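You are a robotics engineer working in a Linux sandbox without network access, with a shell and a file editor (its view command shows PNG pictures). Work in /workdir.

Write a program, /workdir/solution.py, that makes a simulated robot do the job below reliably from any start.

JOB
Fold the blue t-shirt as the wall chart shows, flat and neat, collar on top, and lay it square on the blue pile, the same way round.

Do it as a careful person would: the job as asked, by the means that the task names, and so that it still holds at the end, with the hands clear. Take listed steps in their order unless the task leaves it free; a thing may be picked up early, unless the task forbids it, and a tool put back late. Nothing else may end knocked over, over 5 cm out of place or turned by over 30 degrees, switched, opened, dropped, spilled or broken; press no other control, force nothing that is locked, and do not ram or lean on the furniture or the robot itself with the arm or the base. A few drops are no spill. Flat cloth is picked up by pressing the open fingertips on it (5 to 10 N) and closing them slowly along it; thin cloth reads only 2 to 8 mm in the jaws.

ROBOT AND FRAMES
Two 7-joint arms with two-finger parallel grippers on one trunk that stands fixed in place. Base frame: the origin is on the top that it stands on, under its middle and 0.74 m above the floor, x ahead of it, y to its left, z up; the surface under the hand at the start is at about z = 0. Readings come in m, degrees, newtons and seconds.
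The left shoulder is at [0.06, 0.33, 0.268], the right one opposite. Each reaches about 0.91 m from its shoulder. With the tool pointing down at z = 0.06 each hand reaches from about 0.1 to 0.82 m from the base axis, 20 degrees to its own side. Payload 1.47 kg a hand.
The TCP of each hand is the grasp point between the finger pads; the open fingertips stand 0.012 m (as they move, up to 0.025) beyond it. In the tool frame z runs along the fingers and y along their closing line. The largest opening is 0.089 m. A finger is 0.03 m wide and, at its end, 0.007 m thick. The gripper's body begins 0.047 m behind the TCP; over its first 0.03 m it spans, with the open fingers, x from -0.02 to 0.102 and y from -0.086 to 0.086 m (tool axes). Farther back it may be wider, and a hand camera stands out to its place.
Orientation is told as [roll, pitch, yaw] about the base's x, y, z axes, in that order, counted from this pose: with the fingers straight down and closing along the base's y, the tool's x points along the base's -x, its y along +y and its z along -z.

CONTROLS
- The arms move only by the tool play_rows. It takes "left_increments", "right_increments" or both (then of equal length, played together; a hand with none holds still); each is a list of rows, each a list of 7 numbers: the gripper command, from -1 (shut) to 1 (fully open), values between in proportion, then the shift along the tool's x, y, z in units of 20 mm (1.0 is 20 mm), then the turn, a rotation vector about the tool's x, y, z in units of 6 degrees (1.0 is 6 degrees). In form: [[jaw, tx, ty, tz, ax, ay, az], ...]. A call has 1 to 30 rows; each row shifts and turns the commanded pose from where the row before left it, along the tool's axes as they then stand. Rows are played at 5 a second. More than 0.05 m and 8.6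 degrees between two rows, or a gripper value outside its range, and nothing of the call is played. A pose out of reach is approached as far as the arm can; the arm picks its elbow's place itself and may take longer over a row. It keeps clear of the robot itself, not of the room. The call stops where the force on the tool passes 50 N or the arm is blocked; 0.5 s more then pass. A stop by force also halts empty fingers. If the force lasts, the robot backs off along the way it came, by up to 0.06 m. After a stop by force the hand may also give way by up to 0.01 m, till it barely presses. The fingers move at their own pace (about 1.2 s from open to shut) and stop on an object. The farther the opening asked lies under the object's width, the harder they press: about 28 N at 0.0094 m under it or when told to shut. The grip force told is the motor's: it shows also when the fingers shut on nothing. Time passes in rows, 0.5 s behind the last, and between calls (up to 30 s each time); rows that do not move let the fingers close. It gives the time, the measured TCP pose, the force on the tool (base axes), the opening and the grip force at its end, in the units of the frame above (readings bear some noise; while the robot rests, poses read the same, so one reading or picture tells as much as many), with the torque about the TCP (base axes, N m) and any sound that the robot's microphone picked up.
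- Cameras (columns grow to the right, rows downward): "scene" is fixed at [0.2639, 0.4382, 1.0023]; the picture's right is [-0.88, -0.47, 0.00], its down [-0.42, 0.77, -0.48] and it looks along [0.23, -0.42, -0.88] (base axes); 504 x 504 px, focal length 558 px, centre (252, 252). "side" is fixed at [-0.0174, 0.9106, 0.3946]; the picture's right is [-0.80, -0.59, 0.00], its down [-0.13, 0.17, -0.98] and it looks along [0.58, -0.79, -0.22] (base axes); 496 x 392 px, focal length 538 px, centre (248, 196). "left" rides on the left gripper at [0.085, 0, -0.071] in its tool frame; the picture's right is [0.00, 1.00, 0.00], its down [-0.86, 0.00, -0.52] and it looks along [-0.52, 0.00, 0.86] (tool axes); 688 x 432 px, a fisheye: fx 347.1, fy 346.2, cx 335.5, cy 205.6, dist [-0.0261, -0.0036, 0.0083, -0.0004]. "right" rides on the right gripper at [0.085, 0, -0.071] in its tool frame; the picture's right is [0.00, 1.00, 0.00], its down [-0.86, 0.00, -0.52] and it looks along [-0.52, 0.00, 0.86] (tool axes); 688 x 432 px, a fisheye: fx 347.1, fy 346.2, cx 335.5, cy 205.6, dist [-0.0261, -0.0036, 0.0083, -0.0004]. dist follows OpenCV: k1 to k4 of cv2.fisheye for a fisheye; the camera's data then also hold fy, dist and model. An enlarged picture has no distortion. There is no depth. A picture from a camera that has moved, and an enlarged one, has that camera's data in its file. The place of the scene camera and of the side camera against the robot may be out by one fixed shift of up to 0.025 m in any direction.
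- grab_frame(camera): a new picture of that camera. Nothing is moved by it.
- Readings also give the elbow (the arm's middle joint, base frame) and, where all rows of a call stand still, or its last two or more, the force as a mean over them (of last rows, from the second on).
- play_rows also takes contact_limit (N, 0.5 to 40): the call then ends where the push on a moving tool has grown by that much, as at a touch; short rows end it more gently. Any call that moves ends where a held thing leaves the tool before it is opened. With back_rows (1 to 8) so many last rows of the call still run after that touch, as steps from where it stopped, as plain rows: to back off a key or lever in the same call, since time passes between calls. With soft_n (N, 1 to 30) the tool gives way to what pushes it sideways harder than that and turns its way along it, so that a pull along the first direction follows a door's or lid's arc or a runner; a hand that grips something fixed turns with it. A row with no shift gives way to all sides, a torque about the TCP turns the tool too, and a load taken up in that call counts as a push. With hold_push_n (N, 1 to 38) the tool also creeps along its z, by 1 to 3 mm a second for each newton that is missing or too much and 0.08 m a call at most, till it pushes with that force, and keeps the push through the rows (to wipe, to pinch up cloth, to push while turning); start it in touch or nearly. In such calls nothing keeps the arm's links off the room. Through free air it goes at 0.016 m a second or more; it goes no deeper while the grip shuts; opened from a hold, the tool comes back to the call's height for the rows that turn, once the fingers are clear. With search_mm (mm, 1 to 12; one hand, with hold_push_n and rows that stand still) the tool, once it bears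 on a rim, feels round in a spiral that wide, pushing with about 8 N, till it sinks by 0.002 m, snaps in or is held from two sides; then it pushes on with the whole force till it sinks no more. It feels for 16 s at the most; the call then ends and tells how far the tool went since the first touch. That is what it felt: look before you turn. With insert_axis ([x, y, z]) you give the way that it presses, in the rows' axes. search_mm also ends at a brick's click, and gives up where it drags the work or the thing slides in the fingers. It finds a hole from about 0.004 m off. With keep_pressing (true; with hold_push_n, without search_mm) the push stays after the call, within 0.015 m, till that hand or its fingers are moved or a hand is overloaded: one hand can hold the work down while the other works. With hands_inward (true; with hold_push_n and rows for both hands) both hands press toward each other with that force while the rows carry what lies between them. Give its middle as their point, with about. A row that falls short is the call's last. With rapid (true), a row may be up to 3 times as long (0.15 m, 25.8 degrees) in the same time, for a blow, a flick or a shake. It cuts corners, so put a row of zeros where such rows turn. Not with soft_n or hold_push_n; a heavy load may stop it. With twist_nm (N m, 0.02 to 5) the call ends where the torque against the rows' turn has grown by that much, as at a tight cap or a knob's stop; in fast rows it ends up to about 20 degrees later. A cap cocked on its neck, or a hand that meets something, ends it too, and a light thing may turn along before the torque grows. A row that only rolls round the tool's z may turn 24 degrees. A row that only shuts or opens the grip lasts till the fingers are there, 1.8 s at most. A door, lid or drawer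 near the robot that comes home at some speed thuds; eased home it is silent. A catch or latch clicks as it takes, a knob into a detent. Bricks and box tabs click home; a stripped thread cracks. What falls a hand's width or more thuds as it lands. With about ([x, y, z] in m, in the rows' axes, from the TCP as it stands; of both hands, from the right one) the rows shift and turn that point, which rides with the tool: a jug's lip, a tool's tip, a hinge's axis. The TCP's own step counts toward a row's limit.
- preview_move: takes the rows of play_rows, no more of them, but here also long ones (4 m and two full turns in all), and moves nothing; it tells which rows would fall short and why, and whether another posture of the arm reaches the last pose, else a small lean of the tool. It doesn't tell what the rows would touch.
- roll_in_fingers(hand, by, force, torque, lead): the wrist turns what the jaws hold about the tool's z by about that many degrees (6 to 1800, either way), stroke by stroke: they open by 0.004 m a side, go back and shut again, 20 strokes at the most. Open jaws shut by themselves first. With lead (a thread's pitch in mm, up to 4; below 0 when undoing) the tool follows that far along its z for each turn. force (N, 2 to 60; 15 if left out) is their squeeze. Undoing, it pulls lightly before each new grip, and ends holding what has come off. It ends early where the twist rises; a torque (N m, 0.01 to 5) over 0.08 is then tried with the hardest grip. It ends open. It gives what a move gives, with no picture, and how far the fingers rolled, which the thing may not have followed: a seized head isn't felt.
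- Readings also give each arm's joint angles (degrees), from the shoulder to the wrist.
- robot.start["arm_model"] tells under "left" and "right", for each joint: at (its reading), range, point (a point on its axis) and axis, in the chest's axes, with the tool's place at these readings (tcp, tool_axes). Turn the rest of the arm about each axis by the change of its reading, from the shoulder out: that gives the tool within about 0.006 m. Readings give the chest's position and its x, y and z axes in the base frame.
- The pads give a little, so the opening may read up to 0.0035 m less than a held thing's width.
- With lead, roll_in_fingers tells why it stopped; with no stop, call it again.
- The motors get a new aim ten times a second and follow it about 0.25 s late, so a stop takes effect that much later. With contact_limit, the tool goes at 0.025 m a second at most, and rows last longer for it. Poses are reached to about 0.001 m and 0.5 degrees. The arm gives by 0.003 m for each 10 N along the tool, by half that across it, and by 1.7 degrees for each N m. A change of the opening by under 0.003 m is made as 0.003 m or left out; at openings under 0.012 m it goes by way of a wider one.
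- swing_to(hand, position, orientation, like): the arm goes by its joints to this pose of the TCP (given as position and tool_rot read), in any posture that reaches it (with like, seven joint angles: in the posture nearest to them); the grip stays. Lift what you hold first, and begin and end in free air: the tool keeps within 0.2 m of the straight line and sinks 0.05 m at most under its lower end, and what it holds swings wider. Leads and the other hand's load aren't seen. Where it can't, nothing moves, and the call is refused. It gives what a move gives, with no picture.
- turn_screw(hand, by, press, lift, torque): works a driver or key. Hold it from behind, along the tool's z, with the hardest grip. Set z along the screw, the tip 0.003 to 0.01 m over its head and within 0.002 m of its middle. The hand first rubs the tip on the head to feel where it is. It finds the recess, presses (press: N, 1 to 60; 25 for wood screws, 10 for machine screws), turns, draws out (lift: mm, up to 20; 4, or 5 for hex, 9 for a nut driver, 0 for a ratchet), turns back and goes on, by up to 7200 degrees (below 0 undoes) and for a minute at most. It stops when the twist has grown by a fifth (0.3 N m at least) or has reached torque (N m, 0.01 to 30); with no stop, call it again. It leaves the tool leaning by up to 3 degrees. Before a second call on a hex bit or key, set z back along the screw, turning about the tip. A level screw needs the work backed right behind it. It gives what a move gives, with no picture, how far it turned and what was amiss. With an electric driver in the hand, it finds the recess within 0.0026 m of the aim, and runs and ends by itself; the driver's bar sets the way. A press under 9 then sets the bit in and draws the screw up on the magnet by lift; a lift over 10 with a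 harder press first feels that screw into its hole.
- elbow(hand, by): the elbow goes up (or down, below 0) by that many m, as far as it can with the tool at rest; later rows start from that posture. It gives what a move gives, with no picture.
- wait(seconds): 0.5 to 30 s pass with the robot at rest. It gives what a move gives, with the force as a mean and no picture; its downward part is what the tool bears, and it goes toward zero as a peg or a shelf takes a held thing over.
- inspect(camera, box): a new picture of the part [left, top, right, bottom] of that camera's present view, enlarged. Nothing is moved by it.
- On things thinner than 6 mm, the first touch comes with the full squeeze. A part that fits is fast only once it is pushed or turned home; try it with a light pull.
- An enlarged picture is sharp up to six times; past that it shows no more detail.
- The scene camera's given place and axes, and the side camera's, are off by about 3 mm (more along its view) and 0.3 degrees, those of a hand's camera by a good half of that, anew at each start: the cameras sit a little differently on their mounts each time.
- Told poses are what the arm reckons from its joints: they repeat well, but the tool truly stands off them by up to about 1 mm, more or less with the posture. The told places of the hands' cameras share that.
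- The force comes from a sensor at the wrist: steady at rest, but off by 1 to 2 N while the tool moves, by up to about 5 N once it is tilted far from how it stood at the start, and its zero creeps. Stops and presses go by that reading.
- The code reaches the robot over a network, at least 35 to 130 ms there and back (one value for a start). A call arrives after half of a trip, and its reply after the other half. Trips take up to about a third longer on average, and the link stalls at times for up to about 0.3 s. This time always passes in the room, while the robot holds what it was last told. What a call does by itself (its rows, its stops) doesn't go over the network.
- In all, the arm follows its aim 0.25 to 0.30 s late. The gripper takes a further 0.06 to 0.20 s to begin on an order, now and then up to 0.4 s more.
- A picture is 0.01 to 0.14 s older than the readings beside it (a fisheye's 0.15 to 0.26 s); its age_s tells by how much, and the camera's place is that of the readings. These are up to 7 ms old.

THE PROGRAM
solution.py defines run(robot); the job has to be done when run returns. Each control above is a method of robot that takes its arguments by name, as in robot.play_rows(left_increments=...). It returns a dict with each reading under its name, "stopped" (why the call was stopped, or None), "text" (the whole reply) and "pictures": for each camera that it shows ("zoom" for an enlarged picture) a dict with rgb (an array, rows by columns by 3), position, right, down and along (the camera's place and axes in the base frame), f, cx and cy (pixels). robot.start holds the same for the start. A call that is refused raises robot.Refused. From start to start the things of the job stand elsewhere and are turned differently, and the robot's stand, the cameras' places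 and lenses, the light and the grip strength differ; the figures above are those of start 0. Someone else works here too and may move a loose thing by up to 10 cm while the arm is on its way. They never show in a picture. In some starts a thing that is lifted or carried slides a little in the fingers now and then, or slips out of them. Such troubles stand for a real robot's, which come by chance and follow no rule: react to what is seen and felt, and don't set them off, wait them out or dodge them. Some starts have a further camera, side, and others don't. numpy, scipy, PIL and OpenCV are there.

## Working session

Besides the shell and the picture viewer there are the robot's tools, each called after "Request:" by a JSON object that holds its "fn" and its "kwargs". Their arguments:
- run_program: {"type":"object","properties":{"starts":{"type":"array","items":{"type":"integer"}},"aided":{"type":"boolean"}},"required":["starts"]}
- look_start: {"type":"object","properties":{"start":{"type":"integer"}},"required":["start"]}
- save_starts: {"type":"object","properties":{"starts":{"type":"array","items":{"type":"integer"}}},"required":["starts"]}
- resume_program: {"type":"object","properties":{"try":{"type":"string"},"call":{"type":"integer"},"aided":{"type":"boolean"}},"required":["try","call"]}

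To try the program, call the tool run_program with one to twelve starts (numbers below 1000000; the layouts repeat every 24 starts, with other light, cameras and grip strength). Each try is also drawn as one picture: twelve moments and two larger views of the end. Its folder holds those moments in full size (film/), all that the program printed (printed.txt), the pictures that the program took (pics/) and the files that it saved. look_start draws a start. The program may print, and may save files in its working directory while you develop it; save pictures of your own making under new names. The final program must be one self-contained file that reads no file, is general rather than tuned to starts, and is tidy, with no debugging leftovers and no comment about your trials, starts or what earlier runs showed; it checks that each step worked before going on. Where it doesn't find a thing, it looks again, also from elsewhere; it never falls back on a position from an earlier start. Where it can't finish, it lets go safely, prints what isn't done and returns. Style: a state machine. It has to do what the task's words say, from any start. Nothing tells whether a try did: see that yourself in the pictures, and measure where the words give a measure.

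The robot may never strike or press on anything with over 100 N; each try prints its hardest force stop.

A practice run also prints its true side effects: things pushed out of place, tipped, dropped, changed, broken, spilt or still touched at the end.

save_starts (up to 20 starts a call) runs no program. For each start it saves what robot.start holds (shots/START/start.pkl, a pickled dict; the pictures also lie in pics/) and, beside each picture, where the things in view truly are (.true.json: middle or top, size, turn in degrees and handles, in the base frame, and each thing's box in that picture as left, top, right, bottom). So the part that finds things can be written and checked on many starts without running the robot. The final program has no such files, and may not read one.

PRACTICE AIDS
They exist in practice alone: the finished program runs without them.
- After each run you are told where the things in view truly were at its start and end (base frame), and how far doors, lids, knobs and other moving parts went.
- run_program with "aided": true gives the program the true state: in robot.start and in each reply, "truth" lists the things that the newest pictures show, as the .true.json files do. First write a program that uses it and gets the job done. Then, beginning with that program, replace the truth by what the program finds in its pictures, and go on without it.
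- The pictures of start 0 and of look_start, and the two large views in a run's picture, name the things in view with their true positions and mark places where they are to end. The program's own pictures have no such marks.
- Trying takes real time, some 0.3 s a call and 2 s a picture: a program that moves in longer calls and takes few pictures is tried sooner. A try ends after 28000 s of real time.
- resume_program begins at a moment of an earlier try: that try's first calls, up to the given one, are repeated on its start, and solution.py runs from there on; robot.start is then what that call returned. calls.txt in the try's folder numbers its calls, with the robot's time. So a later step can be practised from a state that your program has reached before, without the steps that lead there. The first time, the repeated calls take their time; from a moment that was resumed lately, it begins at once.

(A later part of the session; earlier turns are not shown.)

```bash
cd /workdir; cat lib/job3.py
```

```text
MOST_STEPS = 20
EYE_HEIGHT = 0.56
VANTAGES = (("left", (0.34, 0.18)), ("right", (0.34, -0.18)), ("left", (0.45, 0.35)), ("right", (0.5, -0.05)))


class Job:
    """A state machine: each state is a method that does one step and returns the next state."""

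    def __init__(self, robot):
        self.arms = Arms(robot)
        self.room = self.table = self.pile = None
        self.expected = None
        self.released = []
        self.done = [None, None]
        self.scores = []
        self.sides = ()

    # Looking

    def pictures(self, hand, over):
        """Two pictures, ahead and down, from one point high above the table, and that point."""
        eye = np.array([*over, EYE_HEIGHT])
        if self.room is not None:
            near = length(GRID - SHOULDER[hand][:2])[..., 0] < 0.46
            spots = GRID[near & (self.room.from_tall > 0.13) & (GRID[..., 0] > 0.28) & (SIDE[hand] * GRID[..., 1] > 0.03)]
            if len(spots):
                eye[:2] = spots[np.argmin(length(spots - eye[:2]))]
        self.arms.rest()
        pictures = []
        for lean in (36, 8):
            self.arms.move({hand: [*(eye - tool_axes(0, (lean, 0)) @ CAMERA_ON_HAND), 0, lean, 0]}, rest=1)
            pictures.append(self.arms.picture(hand))
        self.arms.rest()
        return pictures, np.array(pictures[-1]["position"])

    def look(self, over, height=0.003):
        """Find the pile and the shirt, from above the place over or else from elsewhere."""
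        for hand, spot in (("left", over), *VANTAGES[1:]):
            pictures, eye = self.pictures(hand, spot)
            pile = find_pile(View(pictures, PILE_TOP - 0.002), self.pile)
            if np.linalg.norm(pile[:2] - self.table.pile[:2]) > 0.025 and self.done[-1] != "pile":
                log("PILE MOVED", self.pile, pile)  #DEV
                self.pile, self.table = pile, Table(self.room, pile)
            self.view, self.hidden = View(pictures, height), shadow_of(self.pile, eye)
            found = pieces(ndimage.binary_opening(self.view.cloth & ~self.hidden & (self.room.from_tall > -0.03)))
            if found and area(found[0]) > 0.004:
                break
        else:
            found = [filled(placed(rectangle(FOLDED - 0.02), self.pile))]
        self.shirt = Outline(found[0])
        self.note()  #DEV

    def note(self):  #DEV
        T = [t for t in self.arms.now.get('truth', []) if t['name'] == 'blue t-shirt']  #DEV
        log("LOOK", self.arms.n, "pile", self.pile, "area", round(self.shirt.area, 4), *([T[0]['own_corners'], T[0]['neck'], T[0]['lies_open'], T[0]['top_z']] if T else []))  #DEV

    def tip(self, pose, way, low=-1.0, high=1.0):
        """The point of the rim that stands out farthest this way in the frame pose, among those with x from low to high."""
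        rim = local(self.shirt.pts, pose)
        return rim[np.argmax(rim @ unit(way) - ((rim[:, 0] < low) | (rim[:, 0] > high)))]

    def edge(self, pose, point, way):
        """Where the cloth ends on the line through point along way, in the frame pose."""
        off = local(self.shirt.pts, pose) - point
        return point + np.multiply(way, (off @ way)[np.argmax(off @ way - 10 * np.maximum(np.abs(off @ turned(way, 90)) - 0.004, 0))])

    def flank(self, pose, side, low, high):
        """How far the cloth reaches to one side, at every centimetre from low to high."""
        return np.array([side * self.edge(pose, (u, 0), (0, side))[1] for u in np.arange(low, high, 0.01)])

    def inward(self, point):
        return unit(GRID[self.shirt.mask & (length(GRID - point)[..., 0] < 0.035)].mean(0) - point)

    def box(self, turn):
        """The cloth's upright box, headed about as turn: the pose of the middle of its near end, and its length and width."""
        turn += (cv2.minAreaRect(self.shirt.pts.astype(np.float32))[2] - turn + 45) % 90 - 45
        low, high = np.percentile(local(self.shirt.pts, [0, 0, turn]), [1, 99], axis=0)
        pose = np.array([*turned([low[0], 0], turn), turn])
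        left, right = (np.median(self.flank(pose, side, 0.02, high[0] - low[0] - 0.05)) for side in (1, -1))
        return np.array([*placed((0, (left - right) / 2), pose), turn]), np.array([high[0] - low[0], left + right])

    # Choosing

    def choose(self, options, least=-0.012):
        """The best of the options (score, paths, ...) that the arms can carry out, or None."""
        for option in sorted(options, key=lambda option: -option[0])[:16]:
            if option[0] > least and self.arms.can(option[1]):
                return option
        return None

    def choose_way(self, ways):
        option = self.choose([(spare, paths) for paths, spare in ways])
        log("   way", np.round(most(ways), 3), option and (np.round(option[0], 3), *[np.round(q[[0, -1], 3:]).tolist() for q in option[1].values()]))  #DEV
        return option and option[1]

    def step(self, name):
        if len(self.done) > MOST_STEPS:
            raise Unfinished("the shirt does not lie neatly folded on the pile after many attempts")
        self.done.append(name)

    def level_at(self, point):
        """The height of what the cloth lies on at this point."""
        return PILE_TOP if np.all(np.abs(local(point, self.pile)) < FOLDED / 2 + 0.012) else 0.0

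    # States

    def survey(self):
        """Map the table with both hand cameras and find the pile and the shirt."""
        arms = self.arms
        arms.spin({hand: arms.pose(hand)[3] - SIDE[hand] * arms.now[hand + "_joint angles"][6] for hand in HANDS})
        arms.move({hand: [*REST[hand], 0, 0, 0] for hand in HANDS})
        bare, blue = np.zeros((2, *CELLS), bool)
        views = []
        for hand, spot in VANTAGES:
            pictures, eye = self.pictures(hand, spot)
            view = View(pictures)
            views.append((view, eye))
            bare |= view.bare
            blue |= view.cloth & grown(view.bare & (length(GRID - eye[:2])[..., 0] < 0.33), 0.12)
            self.room = Room(bare, blue)
            self.pile = find_pile(View(pictures, PILE_TOP - 0.002), self.pile)
            if len(views) > 1 and self.pile is not None:
                break
        else:
            raise Unfinished("no blue pile was found, so the shirt was left as it lay")
        self.table = Table(self.room, self.pile)
        self.look(VANTAGES[0][1])
        return self.judge

    def judge(self):
        """Tell from the outline how the shirt lies, and what it needs next."""
        self.sides = (1, -1)
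        fits = self.shirt.find(SHIRT) if self.shirt.area > 0.065 else []
        score, self.pose = fits[0] if fits else (0.0, None)
        self.scores.append((self.done[-1], score))
        if score < 0.245:
            span = length(self.shirt.pts[::4, None] - self.shirt.pts[::4]).max()
            log("JUDGE unknown", fits[:1], round(span, 3))  #DEV
            return self.spread if self.done[-1] == "string" and (span > 0.44 or self.done[-2] == "string") else self.string_out
        ink = local(GRID[self.shirt.mask & (self.view.gold | self.view.red)], self.pose)
        on_chest = np.all(np.abs(ink - WORD - [0.015, 0]) < [0.055, 0.06], 1).sum()
        self.face_up = bool(on_chest > 40 and on_chest > 0.7 * len(ink))
        self.sure = len(ink) > 40 or score > 0.68
        if not self.sure and self.expected is not None and abs(wrap(self.expected[0][2] - self.pose[2])) < 45:
            self.face_up, self.sure = self.expected[1], True
        self.hems = {side: self.tip(self.pose, (-1, side)) for side in (1, -1)}
        self.sleeves = {side: self.tip(self.pose, (0.2, side), low=0.22) for side in (1, -1)}
        self.hem_miss = {side: np.linalg.norm(self.hems[side] - HEM * [1, side]) for side in (1, -1)}
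        match, (u, v) = self.shirt.match(SHIRT, self.pose, 0.012), SHIRT.pts.T
        parts = [match[part].mean() for part in (u < 0.004, (u < 0.23) & (v > 0.15), (u < 0.23) & (v < -0.15), u > 0.405)]
        reach = min(abs(self.sleeves[side][1]) for side in (1, -1))
        tries = self.done[-3:].count("hem")
        log("JUDGE", round(score, 2), self.pose, "up" if self.face_up else "down", self.sure, len(ink), "parts", np.round(parts, 2), "hems", *self.hems.values(), "sleeves", *self.sleeves.values())  #DEV
        flat = min(parts) > 0.7 - 0.08 * tries and max(self.hem_miss.values()) < 0.035 and reach > (0.175 if tries < 2 else 0.15)
        if flat and not self.face_up and abs(wrap(self.pose[2])) > 45:
            first, later = prospects(self.room, self.pose, self.pile)
            log("   prospects", round(first, 3), round(later, 3))  #DEV
            if min(first, 0.025) + later > self.table.worth[0] - 0.02 or self.done[-1] == "berth":
                return self.fold_side
        return self.relay

    def string_out(self):
        """Lift the shirt by one tip and lay it out in a line, so that another tip comes to lie at the far end."""
        rim, mask = self.shirt.pts, self.shirt.mask
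        sharp = 1 - ndimage.gaussian_filter(mask.astype(np.float32), 0.014 / CELL)[cell(rim)]
        sharp += 0.6 * length(rim - self.shirt.middle)[:, 0] - 0.3 * (distance_to(self.hidden)[cell(rim)] < 0.04) - 0.3 * (self.room.from_tall[cell(rim)] < 0.07)
        if self.released:
            sharp += 4 * np.min([length(rim - point)[:, 0] for point in self.released], 0)
        self.step("string")
        stages = lay_stages(0.5, 0.01)
        shape = [(0, -0.03), (0.25, -0.08), (0.5, -0.05), (0.5, 0.05), (0.25, 0.08), (0, 0.03)]
        for _ in range(6):
            tip = rim[np.argmax(sharp)]
            inward = self.inward(tip)
            point = tip + 0.02 * inward
            first = np.array([[*point, self.level_at(point) + 0.005], [*self.shirt.middle, 0.28]])
            options = []
            for hand in HANDS:
                frames, fit = self.table.spots(shape, -SIDE[hand] * np.arange(30, 151, 10.0), [(hand, stages[0, :2], 0.7), (hand, (0, 0), 0.74)])
                p = np.concatenate([np.broadcast_to(first, (len(frames), 2, 3)), in_frames(frames, stages)], 1)
                bearing = bearing_of(hand, p, np.zeros(p.shape[:-1] + (2,)))
                again = self.graspable(np.c_[frames[:, :2] + 0.24 * toward(frames[:, 2]), frames[:, 2] + 90], (0, SIDE[hand] * 0.23))
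                for paths, spare in lone_paths(self.room, hand, p, heading(inward) + 90 + bearing - bearing[:, :1], sides=ANY_SIDE):
                    score = overall(spare, fit, again) - 3e-5 * np.abs(np.abs(frames[:, 2]) - 90) + 0.002 * SIDE[hand]
                    options += [(score[k], {hand: paths[hand][k]}, frames[k]) for k in np.argsort(-score)[[0, len(score) // 8]]]
            if option := self.choose(options, -0.5):
                break
            sharp[length(rim - tip)[:, 0] < 0.05] -= 10
        else:
            raise Unfinished("no hand can reach the shirt")
        _, paths, frame = option
        log("STRING", *paths, tip, frame, round(option[0], 3))  #DEV
        self.expected = None
        self.lay(paths, {hand: inward for hand in paths}, 0.3, frame)
        return self.judge

    def graspable(self, frames, point):
        """The room left with the left hand at this point of the frames and the right one at its mirror image."""
        left, right = (in_frames(frames, [(point[0], side * point[1], 0.003)]) for side in (1, -1))
        return most(pair_paths(self.room, left, right, frames[..., 2:] + 90 * np.sign(point[1]), sides=ANY_SIDE))

    def lay_options(self, left, right, hang, side, frames, *wishes):
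        """Ways to lift the cloth by two points and draw it down flat in one of the frames, the left hand on this side of its x."""
        half, middle, line = np.linalg.norm(left - right) / 2, (left + right) / 2, line_of(heading(left - right))
        first = np.broadcast_to([[*middle, 0.003], [*(middle + 0.7 * (self.shirt.middle - middle)), 0.6 * hang]], (len(frames), 2, 3))
        middles = np.concatenate([first, in_frames(frames, lay_stages(hang))], 1)
        lines = line + (line_of(frames[:, 2:] + 90 * side) - line) * [0, 0.3, 1, 1, 1]
        out = np.dstack([toward(lines) * half, 0 * lines])
        options = []
        for paths, spare in pair_paths(self.room, middles + out, middles - out, lines, sides=ANY_SIDE):
            score = overall(spare, *wishes) - 3e-5 * np.abs(lines[:, -1] - 90)
            options += [(score[k], {hand: q[k] for hand, q in paths.items()}, frames[k]) for k in np.argsort(-score)[[0, len(score) // 16]]]
        return sorted(options, key=lambda option: -option[0])[:5]

    def lay_spots(self, shape, half, side):
        """Frames in which cloth of this shape can be laid from two points 2 * half apart, and its room in them."""
        ends = ((lay_stages(shape[:, 0].max())[0, 0], 0.8), (0, 0.82))
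        reached = [(hand, (x, side * SIDE[hand] * half), far) for hand in HANDS for x, far in ends]
        return self.table.spots(shape * [1, side], np.arange(0, 201, 10.0) - 90 * side, reached, keep=8)

    def can_take(self, left, right):
        return self.graspable(np.array([*(left + right) / 2, line_of(heading(left - right)) - 90]), (0, np.linalg.norm(left - right) / 2)) > 0.003

    def lay(self, paths, inward, share, frame):
        self.arms.take(paths, inward, share)
        self.arms.carry({hand: q[:3] for hand, q in paths.items()}, ease=5)
        self.arms.carry({hand: q[[0, 3, 4]] for hand, q in paths.items()}, ease=3, step=0.04)
        self.arms.let_go(paths, -toward(frame[2]), 0.02 * (len(paths) - 1))
        self.look(placed((0.2, 0), frame))
        self.released = [q[-1, :2] for q in paths.values()]

    def spread(self):
        """Lift the shirt by the two ends of the line that it lies in, and lay it down spread."""
        self.step("spread")
        rim = self.shirt.pts[::2]
        tips = rim[list(np.unravel_index(np.argmax(length(rim[:, None] - rim)), (len(rim), len(rim))))]
        inward = np.array([self.inward(tip) for tip in tips])
        ends = tips + 0.02 * inward
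        half = np.linalg.norm(tips[0] - tips[1]) / 2
        shape = np.array([(-0.02, -half), (0.31, -0.14), (0.31, 0.14), (-0.02, half)])
        options = [(*option, dict(zip(HANDS, inward[order]))) for order in ([0, 1], [1, 0]) if self.can_take(*ends[order]) for side in (1, -1)
                   for option in self.lay_options(*ends[order], 0.31, side, *self.lay_spots(shape, half, side))]
        if not (option := self.choose(options, -0.5)):
            return self.string_out
        score, paths, frame, inward = option
        log("RELAY spread", *ends, frame, round(score, 3))  #DEV
        self.expected = None
        self.lay(paths, inward, 0.3, frame)
        return self.judge

    def grips(self):
        """The pairs of tips that the shirt could be lifted by, each with a cost: how doubtful they are as true corners."""
        sleeve_miss = {side: np.linalg.norm(self.sleeves[side] - SLEEVE * [1, side]) for side in (1, -1)}
        hem_span = np.linalg.norm(self.hems[1] - self.hems[-1])
        pairs = [(1.5 * sum(self.hem_miss.values()) - 0.07 + 0.1 * (not 0.27 < hem_span < 0.345), "hem", self.hems[1], self.hems[-1]),
< truncated lines 258-261 >
...04, 0.6)]
        pairs = [(cost + 0.04 * (name == self.done[-1]) + 0.1 * vain.count(name), name, placed([a, b], self.pose)) for cost, name, a, b in pairs if np.linalg.norm(a - b) > 0.18]
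        return sorted(pairs, key=lambda pair: pair[0]) if len(vain) < 4 else []

    def relay(self):
        """Lift the shirt by the best pair of corners and lay it again, flatter, and at last face down in a berth."""
        options = []
        for cost, name, tips in self.grips():
            if options and -cost < max(option[0] for option in options) - 0.03:
                break
            inward = np.array([self.inward(tip) for tip in tips])
            ends = tips + 0.024 * inward
            for order in ([0, 1], [1, 0]):
                if not self.can_take(*ends[order]):
                    continue
                hold = Hold(*local(ends[order], self.pose))
                shape = np.maximum(hold(shape_with((1, -1)) if name == "hem" else WHOLE), [-0.02, -1])
                for side in (1, -1):
                    face_up = self.face_up != (hold.sense * side < 0)
                    final = name == "hem" and not face_up and (hold.across[1] > 0) == self.face_up
                    if final:
                        frames, wishes = hold.frames(self.table.berths, side), [self.table.worth - self.table.worth[0] + 0.03] * 2
                    else:
                        frames, fit = self.lay_spots(shape, np.linalg.norm(ends[0] - ends[1]) / 2, side)
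                        wishes = fit, np.maximum(self.graspable(hold.laid(frames, side), (0.017, (BODY - 0.017) * (1 if face_up else -1))), -0.08)
                    toll = cost + 0.04 + (name == "hem" and not final) * (0.05 + 0.1 * self.done[-4:].count("hem"))
                    found = self.lay_options(*ends[order], shape[:, 0].max(), side, frames, *wishes)
                    log("   option", name, order[0], side, final, round(cost, 3), round(found[0][0] - toll, 3), found[0][2])  #DEV
                    options += [(score - toll, paths, frame, "berth" if final else name, dict(zip(HANDS, inward[order])), (hold.laid(frame, side), face_up))
                                for score, paths, frame in found]
        if not (option := self.choose(options, -0.5)):
            self.scores.clear()
            return self.string_out
        score, paths, frame, name, inward, expected = option
        log("RELAY", name, paths["left"][0, :2], paths["right"][0, :2], frame, round(score, 3), "expect", expected, "turns", *[np.round(q[[0, -1], 3:]).tolist() for q in paths.values()])  #DEV
        self.step(name)
        self.expected = expected if self.sure else None
        self.lay(paths, inward, 0.8 if name in ("hem", "berth") else 0.5, frame)
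        return self.judge

    def side_plan(self, side):
        """Where to take one side by hem and sleeve, and how far across to lay both."""
        hem = self.tip(self.pose, (-0.5, side), high=0.06) * [1, side] + [0.017, -SIDE_BITE]
        sleeve = self.tip(self.pose, (0, side), 0.27, 0.35) * [1, side] - [0, SIDE_BITE + 0.004]
        creases = np.full(2, CREASE)
        if len(self.sides) == 1:
            made = [np.median(self.flank(self.pose, -side, low, low + 0.1)) for low in (0.02, 0.26)]
            creases = np.clip(2 * CREASE - np.array(made), CREASE - 0.008, CREASE + 0.006)
        for v in np.arange(sleeve[1], min(sleeve[1], 0.165) - 0.001, -0.01):
            clear = self.table.free[cell(placed([(sleeve[0] + du, side * (v + 0.045)) for du in (-0.015, 0.015)], self.pose))].min() > 0
            beyond = min(sleeve[1] - v, 0.02)
            ends = 2 * creases - [BODY - SIDE_BITE, v + beyond] - 0.004
            ways = side_fold(self.room, self.pose, side, (hem, (sleeve[0], v)), ends)
            if clear and most(ways) > 0.005:
                break
        log("   side", side, hem, sleeve, round(v, 3), clear, creases)  #DEV
        return [(spare - 0.02 * (not clear), paths, side) for paths, spare in ways]

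    def fold_side(self):
        """Fold one side in with its sleeve, and check that its edge lies straight along the crease."""
        option = self.choose([option for side in self.sides for option in self.side_plan(side)], -0.005)
        if not option:
            return self.draw
        _, paths, side = option
        log("FOLD side", side, round(option[0], 3), *[np.round(q[[0, -1], 3:]).tolist() for q in paths.values()])  #DEV
        self.step("fold")
        way = toward(self.pose[2] - 90 * side)
        self.arms.take(paths, {hand: way for hand in HANDS}, 1.0)
        self.arms.carry(paths, ease=2, step=0.03)
        self.arms.let_go(HANDS, way, 0.025, gap=0.028)
        self.sides = tuple(other for other in self.sides if other != side)
        return self.check_folds(self.pose)

    def check_folds(self, pose):
        """Find the partly folded shirt near pose; go on with it if the sides folded so far lie well."""
        self.look(placed((LENGTH / 2, 0), pose), 0.006)
        self.released, self.expected = [], None
        pattern = Pattern(shape_with(self.sides)[1:])
        fits = [self.shirt.settle(pattern, pose + [dx, dy, 0]) for dx in (-0.02, 0, 0.02) for dy in (-0.02, 0, 0.02)]
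        self.pose = max(fits, key=lambda fit: self.shirt.score(pattern, fit))
        if self.sides:
            self.pose = self.shirt.settle(pattern, self.pose, self.sides[0] * pattern.pts[:, 1] > 0.01 - CREASE)
        flanks = [self.flank(self.pose, side, 0.02, 0.385) for side in (1, -1) if side not in self.sides]
        size = self.box(self.pose[2])[1]
        log("CHECK", self.sides, self.pose, "moved", local(self.pose[:2], pose), size, round(float(self.shirt.score(pattern, self.pose)), 2), *[np.round(f[::4] * 1000).astype(int) for f in flanks])  #DEV
        if np.abs(np.array(flanks) - CREASE).max() > 0.024 or size[0] < LENGTH - 0.04 or not self.sides and abs(size[1] - FOLDED[1]) > 0.018:
            return self.judge
        return self.fold_side if self.sides else self.fold_hem

    def draw(self):
        """Slide the shirt, by its leading edge, to where the next fold can be made."""
        if self.done[-3:] == ["draw"] * 3:
            return self.relay if len(self.sides) == 2 else self.string_out
        shape = shape_with(self.sides)
        wide = {side: BODY - 0.017 if side in self.sides else CREASE - HEM_INSET for side in (1, -1)}
        edges = [((-1, 0), [(0, wide[1]), (0, -wide[-1])]), ((1, 0), [(0.3, min(wide[1], 0.11)), (0.3, -min(wide[-1], 0.11))])]
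        edges += [((0, side), [(0.31 if side in self.sides else 0.35, 0), (0.02, 0)]) for side in (1, -1)]
        far, aside, turn = (v.ravel() for v in np.meshgrid(np.arange(0.03, 0.25, 0.03), np.arange(-45, 46, 15.0), np.arange(-30, 31, 7.5)))
        middle = np.array([LENGTH / 2, 0])
        options = []
        for way, points in edges:
            shifts = far[:, None] * toward(heading(way) + aside)
            moves = shifts[:, None] + turned(shape - middle, turn[:, None]) - (shape - middle)
            targets = np.c_[placed(middle + shifts - turned(middle, turn), self.pose), self.pose[2] + turn]
            fit = self.table.fit(shape, targets)
            good = np.all(moves @ way > 0.5 * length(moves)[..., 0], 1) & (fit > min(self.table.fit(shape, self.pose), 0) - 0.003)
            if not good.any():
                continue
            grips = [self.edge(self.pose, point, way) - np.multiply(way, HEM_BITE) for point in points]
            if self.table.free[cell(placed(np.add(grips, np.multiply(way, 0.037)), self.pose))].min() < 0:
                continue
            first, later = prospects(self.room, targets[good], self.pile, self.sides)
            worth = np.minimum(first, 0.025) + later + 0.3 * np.minimum(fit[good], 0.015) - 0.02 * far[good] - 1e-4 * (np.abs(turn) + np.abs(aside) / 3)[good] - 0.005 * (way[0] > 0)
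            for paths, spare in draw_ways(self.room, self.pose, targets[good], grips):
                score = worth + 0.2 * np.minimum(spare, 0.02) - (spare < 0)
                options += [(score[k], {hand: q[k] for hand, q in paths.items()}, targets[good][k], way) for k in np.argsort(-score)[[0, len(score) // 8]]]
        if not (option := self.choose(options, -0.2)):
            return self.relay if len(self.sides) == 2 else self.string_out
        score, paths, target, way = option
        log("DRAW", way, self.pose, target, round(score, 3))  #DEV
        self.step("draw")
        self.arms.take(paths, {hand: -turned(way, self.pose[2]) for hand in HANDS}, 1.0, gap=0.034)
        self.arms.carry(paths, ease=2, step=0.025)
        self.arms.let_go(HANDS, turned(way, target[2]), 0.022)
        if len(self.sides) < 2:
            return self.check_folds(target)
        self.look(placed(middle, target))
        self.done.append("berth")
        return self.judge

    def fold_hem(self):
        """Fold the hem up to the collar."""
        pose, size = self.box(self.pose[2])
        starts = [self.edge(pose, (0, side * (np.median(self.flank(pose, side, 0.015, 0.06)) - HEM_INSET)), (-1, 0)) + [HEM_BITE, 0] for side in (1, -1)]
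        across = np.subtract(*(np.median(self.flank(pose, side, size[0] - 0.12, size[0] - 0.05)) for side in (1, -1))) / 2
        end = min(2 * (size[0] - FOLDED[0]) - 0.028, size[0] - 0.035)
        if not (paths := self.choose_way(hem_fold(self.room, pose, starts, (end, across)))):
            return self.draw
        log("FOLD hem", size, *starts, round(end, 3), round(across, 3))  #DEV
        self.step("fold")
        way = toward(pose[2])
        self.arms.take(paths, {hand: way for hand in HANDS}, 1.0, gap=0.032)
        self.arms.carry(paths, ease=2, step=0.035)
        self.arms.let_go(HANDS, way, 0.025, gap=0.02)
        self.face_up = False
        return self.check_packet(packet_pose(pose))

    def check_packet(self, pose):
        """Find the folded shirt near pose; go on with it if it is square and of the pile's size."""
        self.look(placed((FOLDED[0] / 2, 0), pose), 0.01)
        self.pose, self.size = self.box(pose[2])
        out = np.max(np.abs(local(self.shirt.pts, self.pose) - [self.size[0] / 2, 0]) - self.size / 2)
        fill = self.shirt.area / self.size.prod()
        log("PACKET", self.pose, "moved", local(self.pose[:2], pose), self.size, "out", round(out, 3), "fill", round(fill, 3))  #DEV
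        if np.abs(self.size - FOLDED).max() > 0.02 or out > 0.014 or fill < 0.88:
            return self.judge
        self.floor = 0.0
        return self.onto_pile

    def packet_ways(self, targets, level, flip):
        half = self.size[1] / 2 - PACKET_INSET
        starts = [(PACKET_BITE, side * half) for side in (1, -1)]
        if not self.floor:
            starts = [self.edge(self.pose, start, (-1, 0)) + [PACKET_BITE, 0] for start in starts]
        return packet_lay(self.room, self.pose, self.floor, targets, level, flip, self.size, starts)

    def lay_packet(self, paths, target):
        self.arms.take(paths, {hand: toward(self.pose[2]) for hand in HANDS}, 1.0, gap=0.045)
        self.arms.carry(paths, ease=2, step=0.048)
        self.arms.let_go(HANDS, -toward(target[2]), 0.008, gap=0.022)

    def onto_pile(self):
        """Lay the folded shirt on the pile, turning it over if it lies face down."""
        if not self.floor:
            pictures, _ = self.pictures("right", self.pile[:2])
            self.pile = find_pile(View(pictures, PILE_TOP - 0.002), self.pile)
        target = np.array([*placed((0.003, 0), self.pile), self.pile[2] - 0.7])
        if not (paths := self.choose_way(self.packet_ways(target, PILE_TOP, not self.face_up))):
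            return self.move_packet
        log("TURN", self.pose, self.pile)  #DEV
        self.step("pile")
        self.lay_packet(paths, target)
        self.face_up = True
        return self.check_pile

    def move_packet(self):
        """Lay the folded shirt elsewhere on the table, from where it can be put on the pile."""
        frames, fit = self.table.spots(rectangle(self.size + 0.02), np.arange(0, 360, 15.0), [(hand, (0, 0), 0.7) for hand in HANDS], keep=12)
        poses = np.c_[frames[:, :2] - self.size[0] / 2 * toward(frames[:, 2]), frames[:, 2]]
        onward = most(packet_lay(self.room, poses, 0.0, self.pile, PILE_TOP, not self.face_up))
        options = []
        for paths, spare in self.packet_ways(frames, 0.0, False):
            score = overall(spare + 0.008, fit, onward)
            options += [(score[k], {hand: q[k] for hand, q in paths.items()}, frames[k], poses[k]) for k in np.argsort(-score)[[0, 5, 15]]]
        if self.done[-2:] == ["shift"] * 2 or not (option := self.choose(options, -0.5)):
            return self.string_out
        score, paths, frame, pose = option
        log("SHIFT", self.pose, pose, round(score, 3))  #DEV
        self.step("shift")
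        self.lay_packet(paths, frame)
        return self.check_packet(pose)

    def check_pile(self):
        """Measure how the shirt lies on the pile; lay it again if it is off."""
        pictures, _ = self.pictures("right", self.pile[:2])
        view = View(pictures, PILE_TOP + 0.016)
        near = [pose for pose in prints(view) if np.linalg.norm(pose[:2] - self.pile[:2]) < 0.15]
        both = pieces(view.cloth & (length(GRID - self.pile[:2])[..., 0] < 0.25))
        rim = local(Outline(both[0]).pts, self.pile)
        log("END", [t for t in self.arms.now.get('truth', []) if 't-shirt' in t['name']])  #DEV
        log("ONPILE", [np.r_[local(p[:2], self.pile), wrap(p[2] - self.pile[2])] for p in near], rim.min(0), rim.max(0))  #DEV
        if not near:
            self.look(self.pile[:2])
            return self.string_out
        self.pose = np.array([*placed((FOLDED[0] / 2 - self.size[0], 0) - PRINT_ON_PILE, near[0]), near[0][2]])
        corners = local(placed(rectangle(self.size) + [self.size[0] / 2, 0], self.pose), self.pile)
        off = np.abs(corners - rectangle(self.size)).max()
        log("   off", round(off, 3), corners.round(3).tolist())  #DEV
        if off > 0.011 and self.done[-3:] != ["pile"] * 3:
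            self.floor = PILE_TOP
            return self.onto_pile
        return None

    def recover(self):
        """Let go of whatever is held and look anew."""
        self.step("recover")
        self.arms.let_go([hand for hand in HANDS if self.arms.gap[hand] < OPEN] or HANDS)
        self.released, self.expected = [], None
        self.look(self.shirt.middle)
        return self.judge


def run(robot):
    job = Job(robot)
    state = job.survey
    try:
        while state:
            try:
                state = state()
            except Mishap:
                log("MISHAP", sys.exc_info()[1])  #DEV
                state = job.recover
    except Unfinished as reason:
        print("Not done:", reason)
        log("UNFINISHED", reason)  #DEV
    except Exception: import traceback; log(traceback.format_exc()); raise  #DEV
```

```bash
cd /workdir; sed -n 250,266p lib/job3.py; echo ------; cat lib/mock.py t6.py; echo -----; cat t12.py t22.py t23.py; cat lib/dev.py lib/runs.py
```

```text
        self.lay(paths, inward, 0.3, frame)
        return self.judge

    def grips(self):
        """The pairs of tips that the shirt could be lifted by, each with a cost: how doubtful they are as true corners."""
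        sleeve_miss = {side: np.linalg.norm(self.sleeves[side] - SLEEVE * [1, side]) for side in (1, -1)}
        hem_span = np.linalg.norm(self.hems[1] - self.hems[-1])
        pairs = [(1.5 * sum(self.hem_miss.values()) - 0.07 + 0.1 * (not 0.27 < hem_span < 0.345), "hem", self.hems[1], self.hems[-1]),
                 (0.5 * sum(sleeve_miss.values()), "top", self.sleeves[1], self.sleeves[-1])]
        pairs += [(self.hem_miss[side] + 0.5 * sleeve_miss[side] + 0.02, "side", self.hems[side], self.sleeves[side]) for side in (1, -1)]
        recent = self.scores[-5:]
        vain = [name.replace("berth", "hem") for (_, before), (name, after) in zip(recent, recent[1:]) if name and after < min(before + 0.04, 0.6)]
        pairs = [(cost + 0.04 * (name == self.done[-1]) + 0.1 * vain.count(name), name, placed([a, b], self.pose)) for cost, name, a, b in pairs if np.linalg.norm(a - b) > 0.18]
        return sorted(pairs, key=lambda pair: pair[0]) if len(vain) < 4 else []

    def relay(self):
        """Lift the shirt by the best pair of corners and lay it again, flatter, and at last face down in a berth."""
------
"""kinematic mock: perfect arms, synthetic pictures; scripted shirt shapes"""
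import numpy as np, cv2, json, sys, importlib.util
from scipy.spatial.transform import Rotation as Rot
from lib import dev as D
class Mock:
    class Refused(Exception): pass
    def __init__(s, n, shapes):
        s.start=D.start(n); s.start['truth']=D.truth(n); s.shapes=shapes; s.k=-1; s.t=0; s.n=n
        s.p={h:np.array(s.start[h+'_position'],float) for h in D.HANDS}
        s.R={h:Rot.from_euler('xyz',s.start[h+'_tool_rot'],degrees=True).as_matrix()@np.diag([-1.,1,-1]) for h in D.HANDS}
        s.j7={h:s.start[h+'_joint angles'][6] for h in D.HANDS}; s.w={h:.0888 for h in D.HANDS}
        v=D.View(D.survey(n)[:2]); s.bg=v.rgb.copy(); s.bare=np.median(v.rgb[v.bare],0)
        s.bg[(D.GRID[...,1]<-0.4)&(D.GRID[...,0]<0.5)]=s.bare
        s.sv=D.survey(n)
        T=[t for t in D.truth(n) if t['name']=='blue t-shirt'][0]; s.heap=D.length(D.GRID-T['centre'][:2])[...,0]<0.135
        s.dropped=[]
    def tw(s,h):
        R=s.R[h]; lean=D.unit(R[:2,2])*np.degrees(np.arctan2(np.hypot(*R[:2,2]),-R[2,2])); return D.heading(D.leaned(R[:,0],-lean))-D.heading(s.p[h]-0.25*R[:,2]-D.SHOULDER[h])
    def rep(s):
        r={'time':s.t,'stopped':None,'text':''}
        for h in D.HANDS:
            r[h+'_position']=s.p[h].tolist(); r[h+'_tool_rot']=Rot.from_matrix(s.R[h]@np.diag([-1.,1,-1])).as_euler('xyz',degrees=True).tolist()
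            r[h+'_opening']=max(s.w[h],.003); r[h+'_joint angles']=[0,0,0,0,0,0,s.j7[h]]; r[h+'_wrist_force']=[0,0,0]
        return r
    def play_rows(s,**kw):
        n=set(); opened=[]
        for h in D.HANDS:
            rows=kw.get(h+'_increments')
            if rows is None: continue
            json.dumps(rows); n.add(len(rows)); assert 1<=len(rows)<=30
            for r in rows:
                r=np.array(r); assert -1<=r[0]<=1 and np.linalg.norm(r[1:4])*.02<=.05,r
                assert np.linalg.norm(r[4:])*6<=(24 if not r[1:6].any() else 8.6),r
                a=s.tw(h); s.p[h]=s.p[h]+s.R[h]@r[1:4]*.02; s.R[h]=s.R[h]@Rot.from_rotvec(r[4:]*6,degrees=True).as_matrix()
                s.j7[h]+=D.SIDE[h]*D.wrap(s.tw(h)-a)
                pass
                w=(r[0]+1)/2*.0888
                if s.w[h]<.001<w: opened.append(h)
                s.w[h]=w
        assert len(n)==1; s.t+=n.pop()*.2+.6
        if opened: s.k+=1; s.dropped=[s.p[h][:2].copy() for h in opened]
        return s.rep()
    def swing_to(s,**kw): return s.rep()
    def preview_move(s,**kw):
        json.dumps(kw); assert len({len(v) for v in kw.values()})==1
        return {'stopped':None,'text':'every row is in reach','pictures':{}}
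    def grab_frame(s,camera):
        if camera=='side': raise s.Refused()
        h=camera; c=dict(s.sv[0]); R=s.R[h]; c.update(position=s.p[h]+R@[.085,0,-.071],right=R@[0,1,0],down=R@[-.856,0,-.517],along=R@[-.517,0,.856])
        top=s.bg.copy()
        if s.k>=0:
            top[s.heap]=s.bare; top[D.filled(s.shapes(s))]=(25,35,90)
        u,v=np.meshgrid(np.arange(688.),np.arange(432.)); x=(u-c['cx'])/c['f']; y=(v-c['cy'])/c['fy']; rd=np.hypot(x,y); th=rd.copy()
        for _ in range(4): th=rd/np.polyval([*c['dist'][::-1],1],th**2)
        d=np.stack([x*np.sin(th)/(rd+1e-9),y*np.sin(th)/(rd+1e-9),np.cos(th)],-1)@np.array([c['right'],c['down'],c['along']])
        P=c['position']+d*(-c['position'][2]/np.minimum(d[...,2:],-1e-3)); ij=((P[...,:2]-D.ORIGIN)/D.CELL).astype(np.float32)
        c['rgb']=cv2.remap(top.astype(np.uint8),ij[...,1],ij[...,0],cv2.INTER_LINEAR)
        return dict(s.rep(),pictures={h:c})
def program():
    spec=importlib.util.spec_from_file_location('sol','/workdir/solution.py'); m=importlib.util.module_from_spec(spec); spec.loader.exec_module(m); return m
import sys,os,time
from lib.mock import *
from lib.dev import *
def test(n):
    P=program(); S={}
    look=P.Job.look
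    def mylook(self,over,*a):
        f1=sys._getframe(1); f2=f1.f_back; last=self.done[-1]; name=f1.f_code.co_name; S['ink']=None
        if name=='lay':
            fr=f1.f_locals['frame']
            if last=='string': poly=placed([(-0.02,-0.02),(0.25,-0.07),(0.44,-0.03),(0.46,0.0),(0.25,0.07),(-0.02,0.02)],fr)
            elif last=='spread':
                h=Hold(np.array([0.02,0.14]),np.array([0.32,-0.225])); q=h(resample(WHOLE,0.01))
                if h(np.array([[LENGTH,0]]))[0,0]<0: q[:,0]*=-1
                q[:,0]=np.maximum(q[:,0],-0.01); poly=placed(q*[1,1 if n%2 else -1],fr)
            else:
                pose,up=f2.f_locals['expected']; pose=pose+[.005,-.004,1.5]
                poly=placed(shape_with((1,-1)) if last in('hem','berth') else np.minimum(WHOLE,[0.33,1]) if last=='top' else WHOLE,pose)
                if up: S['ink']=pose
        elif name=='check_folds': poly=placed(shape_with(self.sides),f1.f_locals['pose'])
        elif name=='draw': poly=placed(shape_with(self.sides),f1.f_locals['target'])
        elif name=='check_packet': poly=placed(rectangle(FOLDED)+[FOLDED[0]/2,0],f1.f_locals['pose'])
        else: poly=S.get('poly')
        S['poly']=poly
        look(self,over,*a)
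        if S['ink'] is not None: self.view.gold=filled(placed(rectangle([.05,.09])+WORD,S['ink']))
    P.Job.look=mylook
    if os.path.exists('log.txt'): os.remove('log.txt')
    t=time.time(); M=Mock(n,lambda M:S['poly'])
    try: P.run(M)
    except Exception: pass
    print('=====',n,round(time.time()-t),'s',round(M.t),'sim')
    L=[l for l in open('log.txt') if not l.startswith(('#','LOOK','END'))]
    if len(sys.argv)==2: print(''.join(re.sub(' +',' ',l)[:200].rstrip()+'\n' for l in L[:70]))
    else:
        out=[]
        for l in L:
            w=l.split(); g=re.findall(r'\[[^\]]*\]',l)
            if not w: continue
            if w[0]=='STRING': out.append('str')
            elif w[0]=='RELAY': out.append(w[1]+(g[2] if w[1]=='berth' else ''))
            elif w[0]=='FOLD': out.append(' '.join(w[1:4 if w[1]=='side' else 2]))
            elif w[0] in('DRAW','SHIFT'): out.append(l.strip())
            elif w[0] in('TURN','UNFINISHED','ONPILE'): out.append(w[0])
            elif w[0] in('Traceback',): out.append(''.join(L[-5:]))
        print(re.sub(' +',' ',' | '.join(out[:22])).replace('0.','.'))
os.chdir('v')
for n in sys.argv[1:]: test(int(n))
-----
from lib.dev import *
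def setup(n):
    if n in SURVEYS: sv=survey(n)
    elif n in (10,15): sv=None
    else: sv=survey(n)
    L=View(sv[:2]); pile=find_pile(View(sv[:2],0.038)); bare=L.bare|(View(sv[2:]).bare if len(sv)>2 else (GRID[...,1]<-.25)&(GRID[...,1]>-.45)&(GRID[...,0]<.55))
    hidden=shadow_of(pile,np.array(sv[0]['position']))
    cloth=L.cloth&~hidden&grown(L.bare&(length(GRID-sv[0]['position'][:2])[...,0]<0.33),0.12)
    return L,Room(bare,pieces(ndimage.binary_opening(cloth))[0]|hidden),pile
if __name__=='__main__':
  ims=[]
  for n in map(int,sys.argv[1:]):
    L,room,pile=setup(n); t=time.time(); T=Table(room,pile); B,W=T.berths[BOTH]; b=B[0]
    F=lambda b:np.round([most(w) for w in (side_fold(room,b,1),side_fold(room,b,-1),hem_fold(room,b),packet_lay(room,packet_pose(b),pile,True))],3)
    print(n,round(time.time()-t),round(pile[2]),b,'fit',T.fit(shape_with((1,-1)),b).round(3),F(b),W[[0,10,40]],np.unique(B[W>W.max()-.012,2]).astype(int),'end',T.berths[()][0][0],T.berths[()][1][0].round(3))
    im=L.rgb.copy(); im[room.from_tall<0]*=.5
    ims.append(show(im,box=(0,.85,-.45,.64),k=.6,text=str(n),marks=[(placed(SHIRT.pts,b),(0,0,255))]))
  mont(ims,'v/a.png',6,ims[0].shape[0])
from t12 import *
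def why(room,hand,q):
    d=stretch(hand,q[:,:3],q[:,4:]); c=swept(hand,q); e=c[:,:8]
    t=room.from_tall[cell(e)]-RADII[:8]; r=from_robot(e)-SLIM_RADII
    tw=q[:,3]-bearing_of(hand,q[:,:3],q[:,4:])
    k=np.unravel_index(t.argmin(),t.shape); j=np.unravel_index(r.argmin(),r.shape); n=len(q)+3
    return f"{hand[0]} d{d.max():.3f} tilt{length(q[:,4:])[:,0].round().astype(int)} tw{np.abs(tw).max():.0f} wall{t.min():.3f}(st{k[0]%n-2} b{k[1]}) rob{r.min():.3f}(st{j[0]%n-2} b{j[1]}) low{room.from_low[cell(q[0,:2])]:.3f}"
def best(room,ways):
    p,s=max(ways,key=lambda w:w[1])
    print('  ',round(float(s),3),*[why(room,h,q) for h,q in p.items()],'apart',apart(*[swept(h,q) for h,q in p.items()]).round(3))
if __name__=='__main__':
  n=int(sys.argv[1]); L,room,pile=setup(n); room.put_pile(placed(rectangle(FOLDED + 0.015), pile)); print(pile)
  for a in sys.argv[2:]:
    b=np.array(a.split(','),float); print(b)
    for w in (side_fold(room,b,1),side_fold(room,b,-1),hem_fold(room,b),packet_lay(room,packet_pose(b),pile,True)): best(room,w)
from t22 import *
n=int(sys.argv[1]); L,room,pile=setup(n); T=Table(room,pile); T.home=np.array([.36,.05])
P=np.stack(np.meshgrid(np.arange(.16,.56,.02),np.arange(-.2,.4,.02),np.arange(60,301,10.)),-1).reshape(-1,3)
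P[:,:2]-=LENGTH/2*toward(P[:,2])
fit=room.free[cell(P[:,None,:2]+turned(cover(shape_with(())),P[:,2:]))].min(-1); P=P[fit>0.0]
ok=np.ones(len(P),bool)
for h in HANDS:
    for u in (0,.43): ok&=length(P[:,:2]+u*toward(P[:,2])-SHOULDER[h][:2])[:,0]<.86
P=P[ok]
H=np.concatenate([most(hem_fold(room,p)) for p in np.array_split(P,30)]); K=np.concatenate([most(packet_lay(room,packet_pose(p),pile,True)) for p in np.array_split(P,30)])
print(n,len(P),pile)
for t in np.unique(P[:,2]):
    m=P[:,2]==t; a=np.argmax(np.where(m,H,-9)); b=np.argmax(np.where(m,np.minimum(H,K),-9)); c=np.argmax(np.where(m,K,-9))
    if H[a]>-.01 or K[c]>0: print(int(t),'hem',P[a,:2],H[a].round(3),(H[m]>.003).sum(),'both',P[b,:2],H[b].round(3),K[b].round(3),(np.minimum(H,K)[m]>.003).sum(),'turn',K[c].round(3))
import json,pickle,sys,glob,os
for _f in ('head','see','shirt','pile','kin','moves','arms'): exec(open(f'/workdir/lib/{_f}.py').read())
from lib.mont import mont
def load(f):
    f=f.replace('.png','').replace('.json','')
    c=json.load(open(f+'.json')); c['rgb']=cv2.imread(f+'.png')[...,::-1].copy(); return c
def start(s): return pickle.load(open(f'/workdir/shots/{s}/start.pkl','rb'))
def truth(s): return json.load(open(f'/workdir/shots/{s}/pics/000_scene.true.json'))['things']
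def show(im,box=(0.0,0.85,-0.5,0.7),k=1.0,marks=(),text=None):
    """grid image -> display (up=+x,left=+y), bgr"""
    i0,j0=cell(np.array([box[0],box[2]])); i1,j1=cell(np.array([box[1],box[3]]))
    o=cv2.resize(np.ascontiguousarray(np.clip(im,0,255).astype(np.uint8)[i0:i1,j0:j1][::-1,::-1,::-1]),None,fx=k,fy=k,interpolation=cv2.INTER_CUBIC if k>=1 else cv2.INTER_AREA)
    for pts,col in marks:
        for p in np.atleast_2d(pts):
            cv2.circle(o,(int(((j1-1)-(p[1]-ORIGIN[1])/CELL+.5)*k),int(((i1-1)-(p[0]-ORIGIN[0])/CELL+.5)*k)),(0 if k<1.2 else 1) if np.ndim(pts)>1 else 3,col,-1)
    for n,t in enumerate((text or '').split('\n')): cv2.putText(o,t,(3,14+15*n),0,0.45,(0,0,255),1)
    return o
SURVEYS=[0,1,2,4,6,8,11,16,19,20,21,22]
def survey(s):
    if s not in SURVEYS: return [load(f) for f in looks(f'008_start{s}')[0]]
    return [load(f'/workdir/runs/007_start{s}/pics/{n}') for n in ('005_left','008_left','006_right','009_right')]
import re,ast
def looks(run):
    fs=sorted(glob.glob(f'/workdir/runs/{run}/pics/*_left.json')+glob.glob(f'/workdir/runs/{run}/pics/*_right.json'))
    hi=[f for f in fs if not os.path.basename(f).startswith('000') and json.load(open(f))['position'][2]>0.4]
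    return [(hi[i],hi[i+1]) for i in range(0,len(hi)-1,2)]
def looklines(run):
    out=[]
    for l in open(f'/workdir/runs/{run}/log.txt'):
        if l.startswith('LOOK'):
            m=re.search(r'(\[\[.*\]\]) (\[.*\]) (\S+) (\S+)',l)
            out.append((np.array(ast.literal_eval(m[1])),np.array(ast.literal_eval(m[2])),float(m[3])) if m else None)
    return out
def bright(rgb,g=0.6): return 255*(np.clip(rgb,0,255)/255)**g
from lib.dev import *
def pics(run):
    fs=sorted(f for f in glob.glob(f'/workdir/runs/{run}/pics/*.json') if not os.path.basename(f).startswith('000') and 'true' not in f)
    fs.sort(key=lambda f:int(os.path.basename(f).split('_')[0]))
    return [(int(os.path.basename(f).split('_')[0])-k-1,f) for k,f in enumerate(fs)]
def nums(l): return [np.array(x.replace(',',' ').split(),float) for x in re.findall(r'\[([-\d\. ,e]*)\]',l)]
def events(run):
    P=pics(run); out=[]; n=0; k=0
    for l in open(f'/workdir/runs/{run}/log.txt'):
        if l[0]=='#': n=int(l.split()[0][1:]); k+=l.split()[3].endswith('/pictures')
        if l.startswith(('LOOK','END')):
            m=re.search(r'(\[\[.*\]\]) (\[.*\]) (\S+) (\S+)',l) if l[0]=='L' else None
            T=(np.array(ast.literal_eval(m[1])),np.array(ast.literal_eval(m[2])),float(m[3]),float(m[4])) if m else None
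            if l[0]=='E':
                t=[t for t in ast.literal_eval(l[4:]) if t['name']=='blue t-shirt']
                if t: t=t[0]; T=(np.array(t['own_corners']),np.array(t['neck']),t['lies_open'],t['top_z'])
            out.append(dict(n=n,pair=[f for c,f in P[k-2:k]],T=T,lines=[l],calls=[],pile=nums(l)[0] if l[0]=='L' else out[-1]['pile']))
        elif out: out[-1]['calls' if l[0]=='#' else 'lines'].append(l); 
    return out
def tile(run,i,e,k=0.8,box=(0.05,0.78,-0.3,0.55)):
    v=View([load(f) for f in e['pair']]); T=e['T']
    marks=[(T[0][0],(0,0,255)),(T[0][1],(0,0,255)),(T[0][2],(0,255,0)),(T[0][3],(0,255,0)),(T[1],(0,255,255))] if T else []
    marks=[(p[:2],c) for p,c in marks]; a=[]; sc=''
    for l in e['lines']:
        w=l.split()
        if w[0]=='JUDGE': sc=w[1][:4]
        if w[0] in('RELAY','FOLD'): a.append(' '.join(w[1:2]) if w[0]=='RELAY' else 'F'+w[1])
        elif w[0] in('STRING','DRAW','TURN','SHIFT','LOST','MISSED','MISHAP'): a.append(w[0][:4])
    for l in e['calls']:
        if '/take' in l or ' take ' in l:
            for m in re.finditer(r'\| [lr] \[([^\]]*)\] \[[^\]]*\] F\[[^\]]*\] w([\d\.]+)',l):
                p=np.array(m[1].split(),float)
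                if float(m[2])<20 and p[2]<0.08: marks.append((p[:2],(255,255,255)))
    return show(bright(v.rgb),box=box,k=k,marks=marks,text=f'{run[9:]} i{i} #{e["n"]} {sc}\n'+' '.join(a))
```

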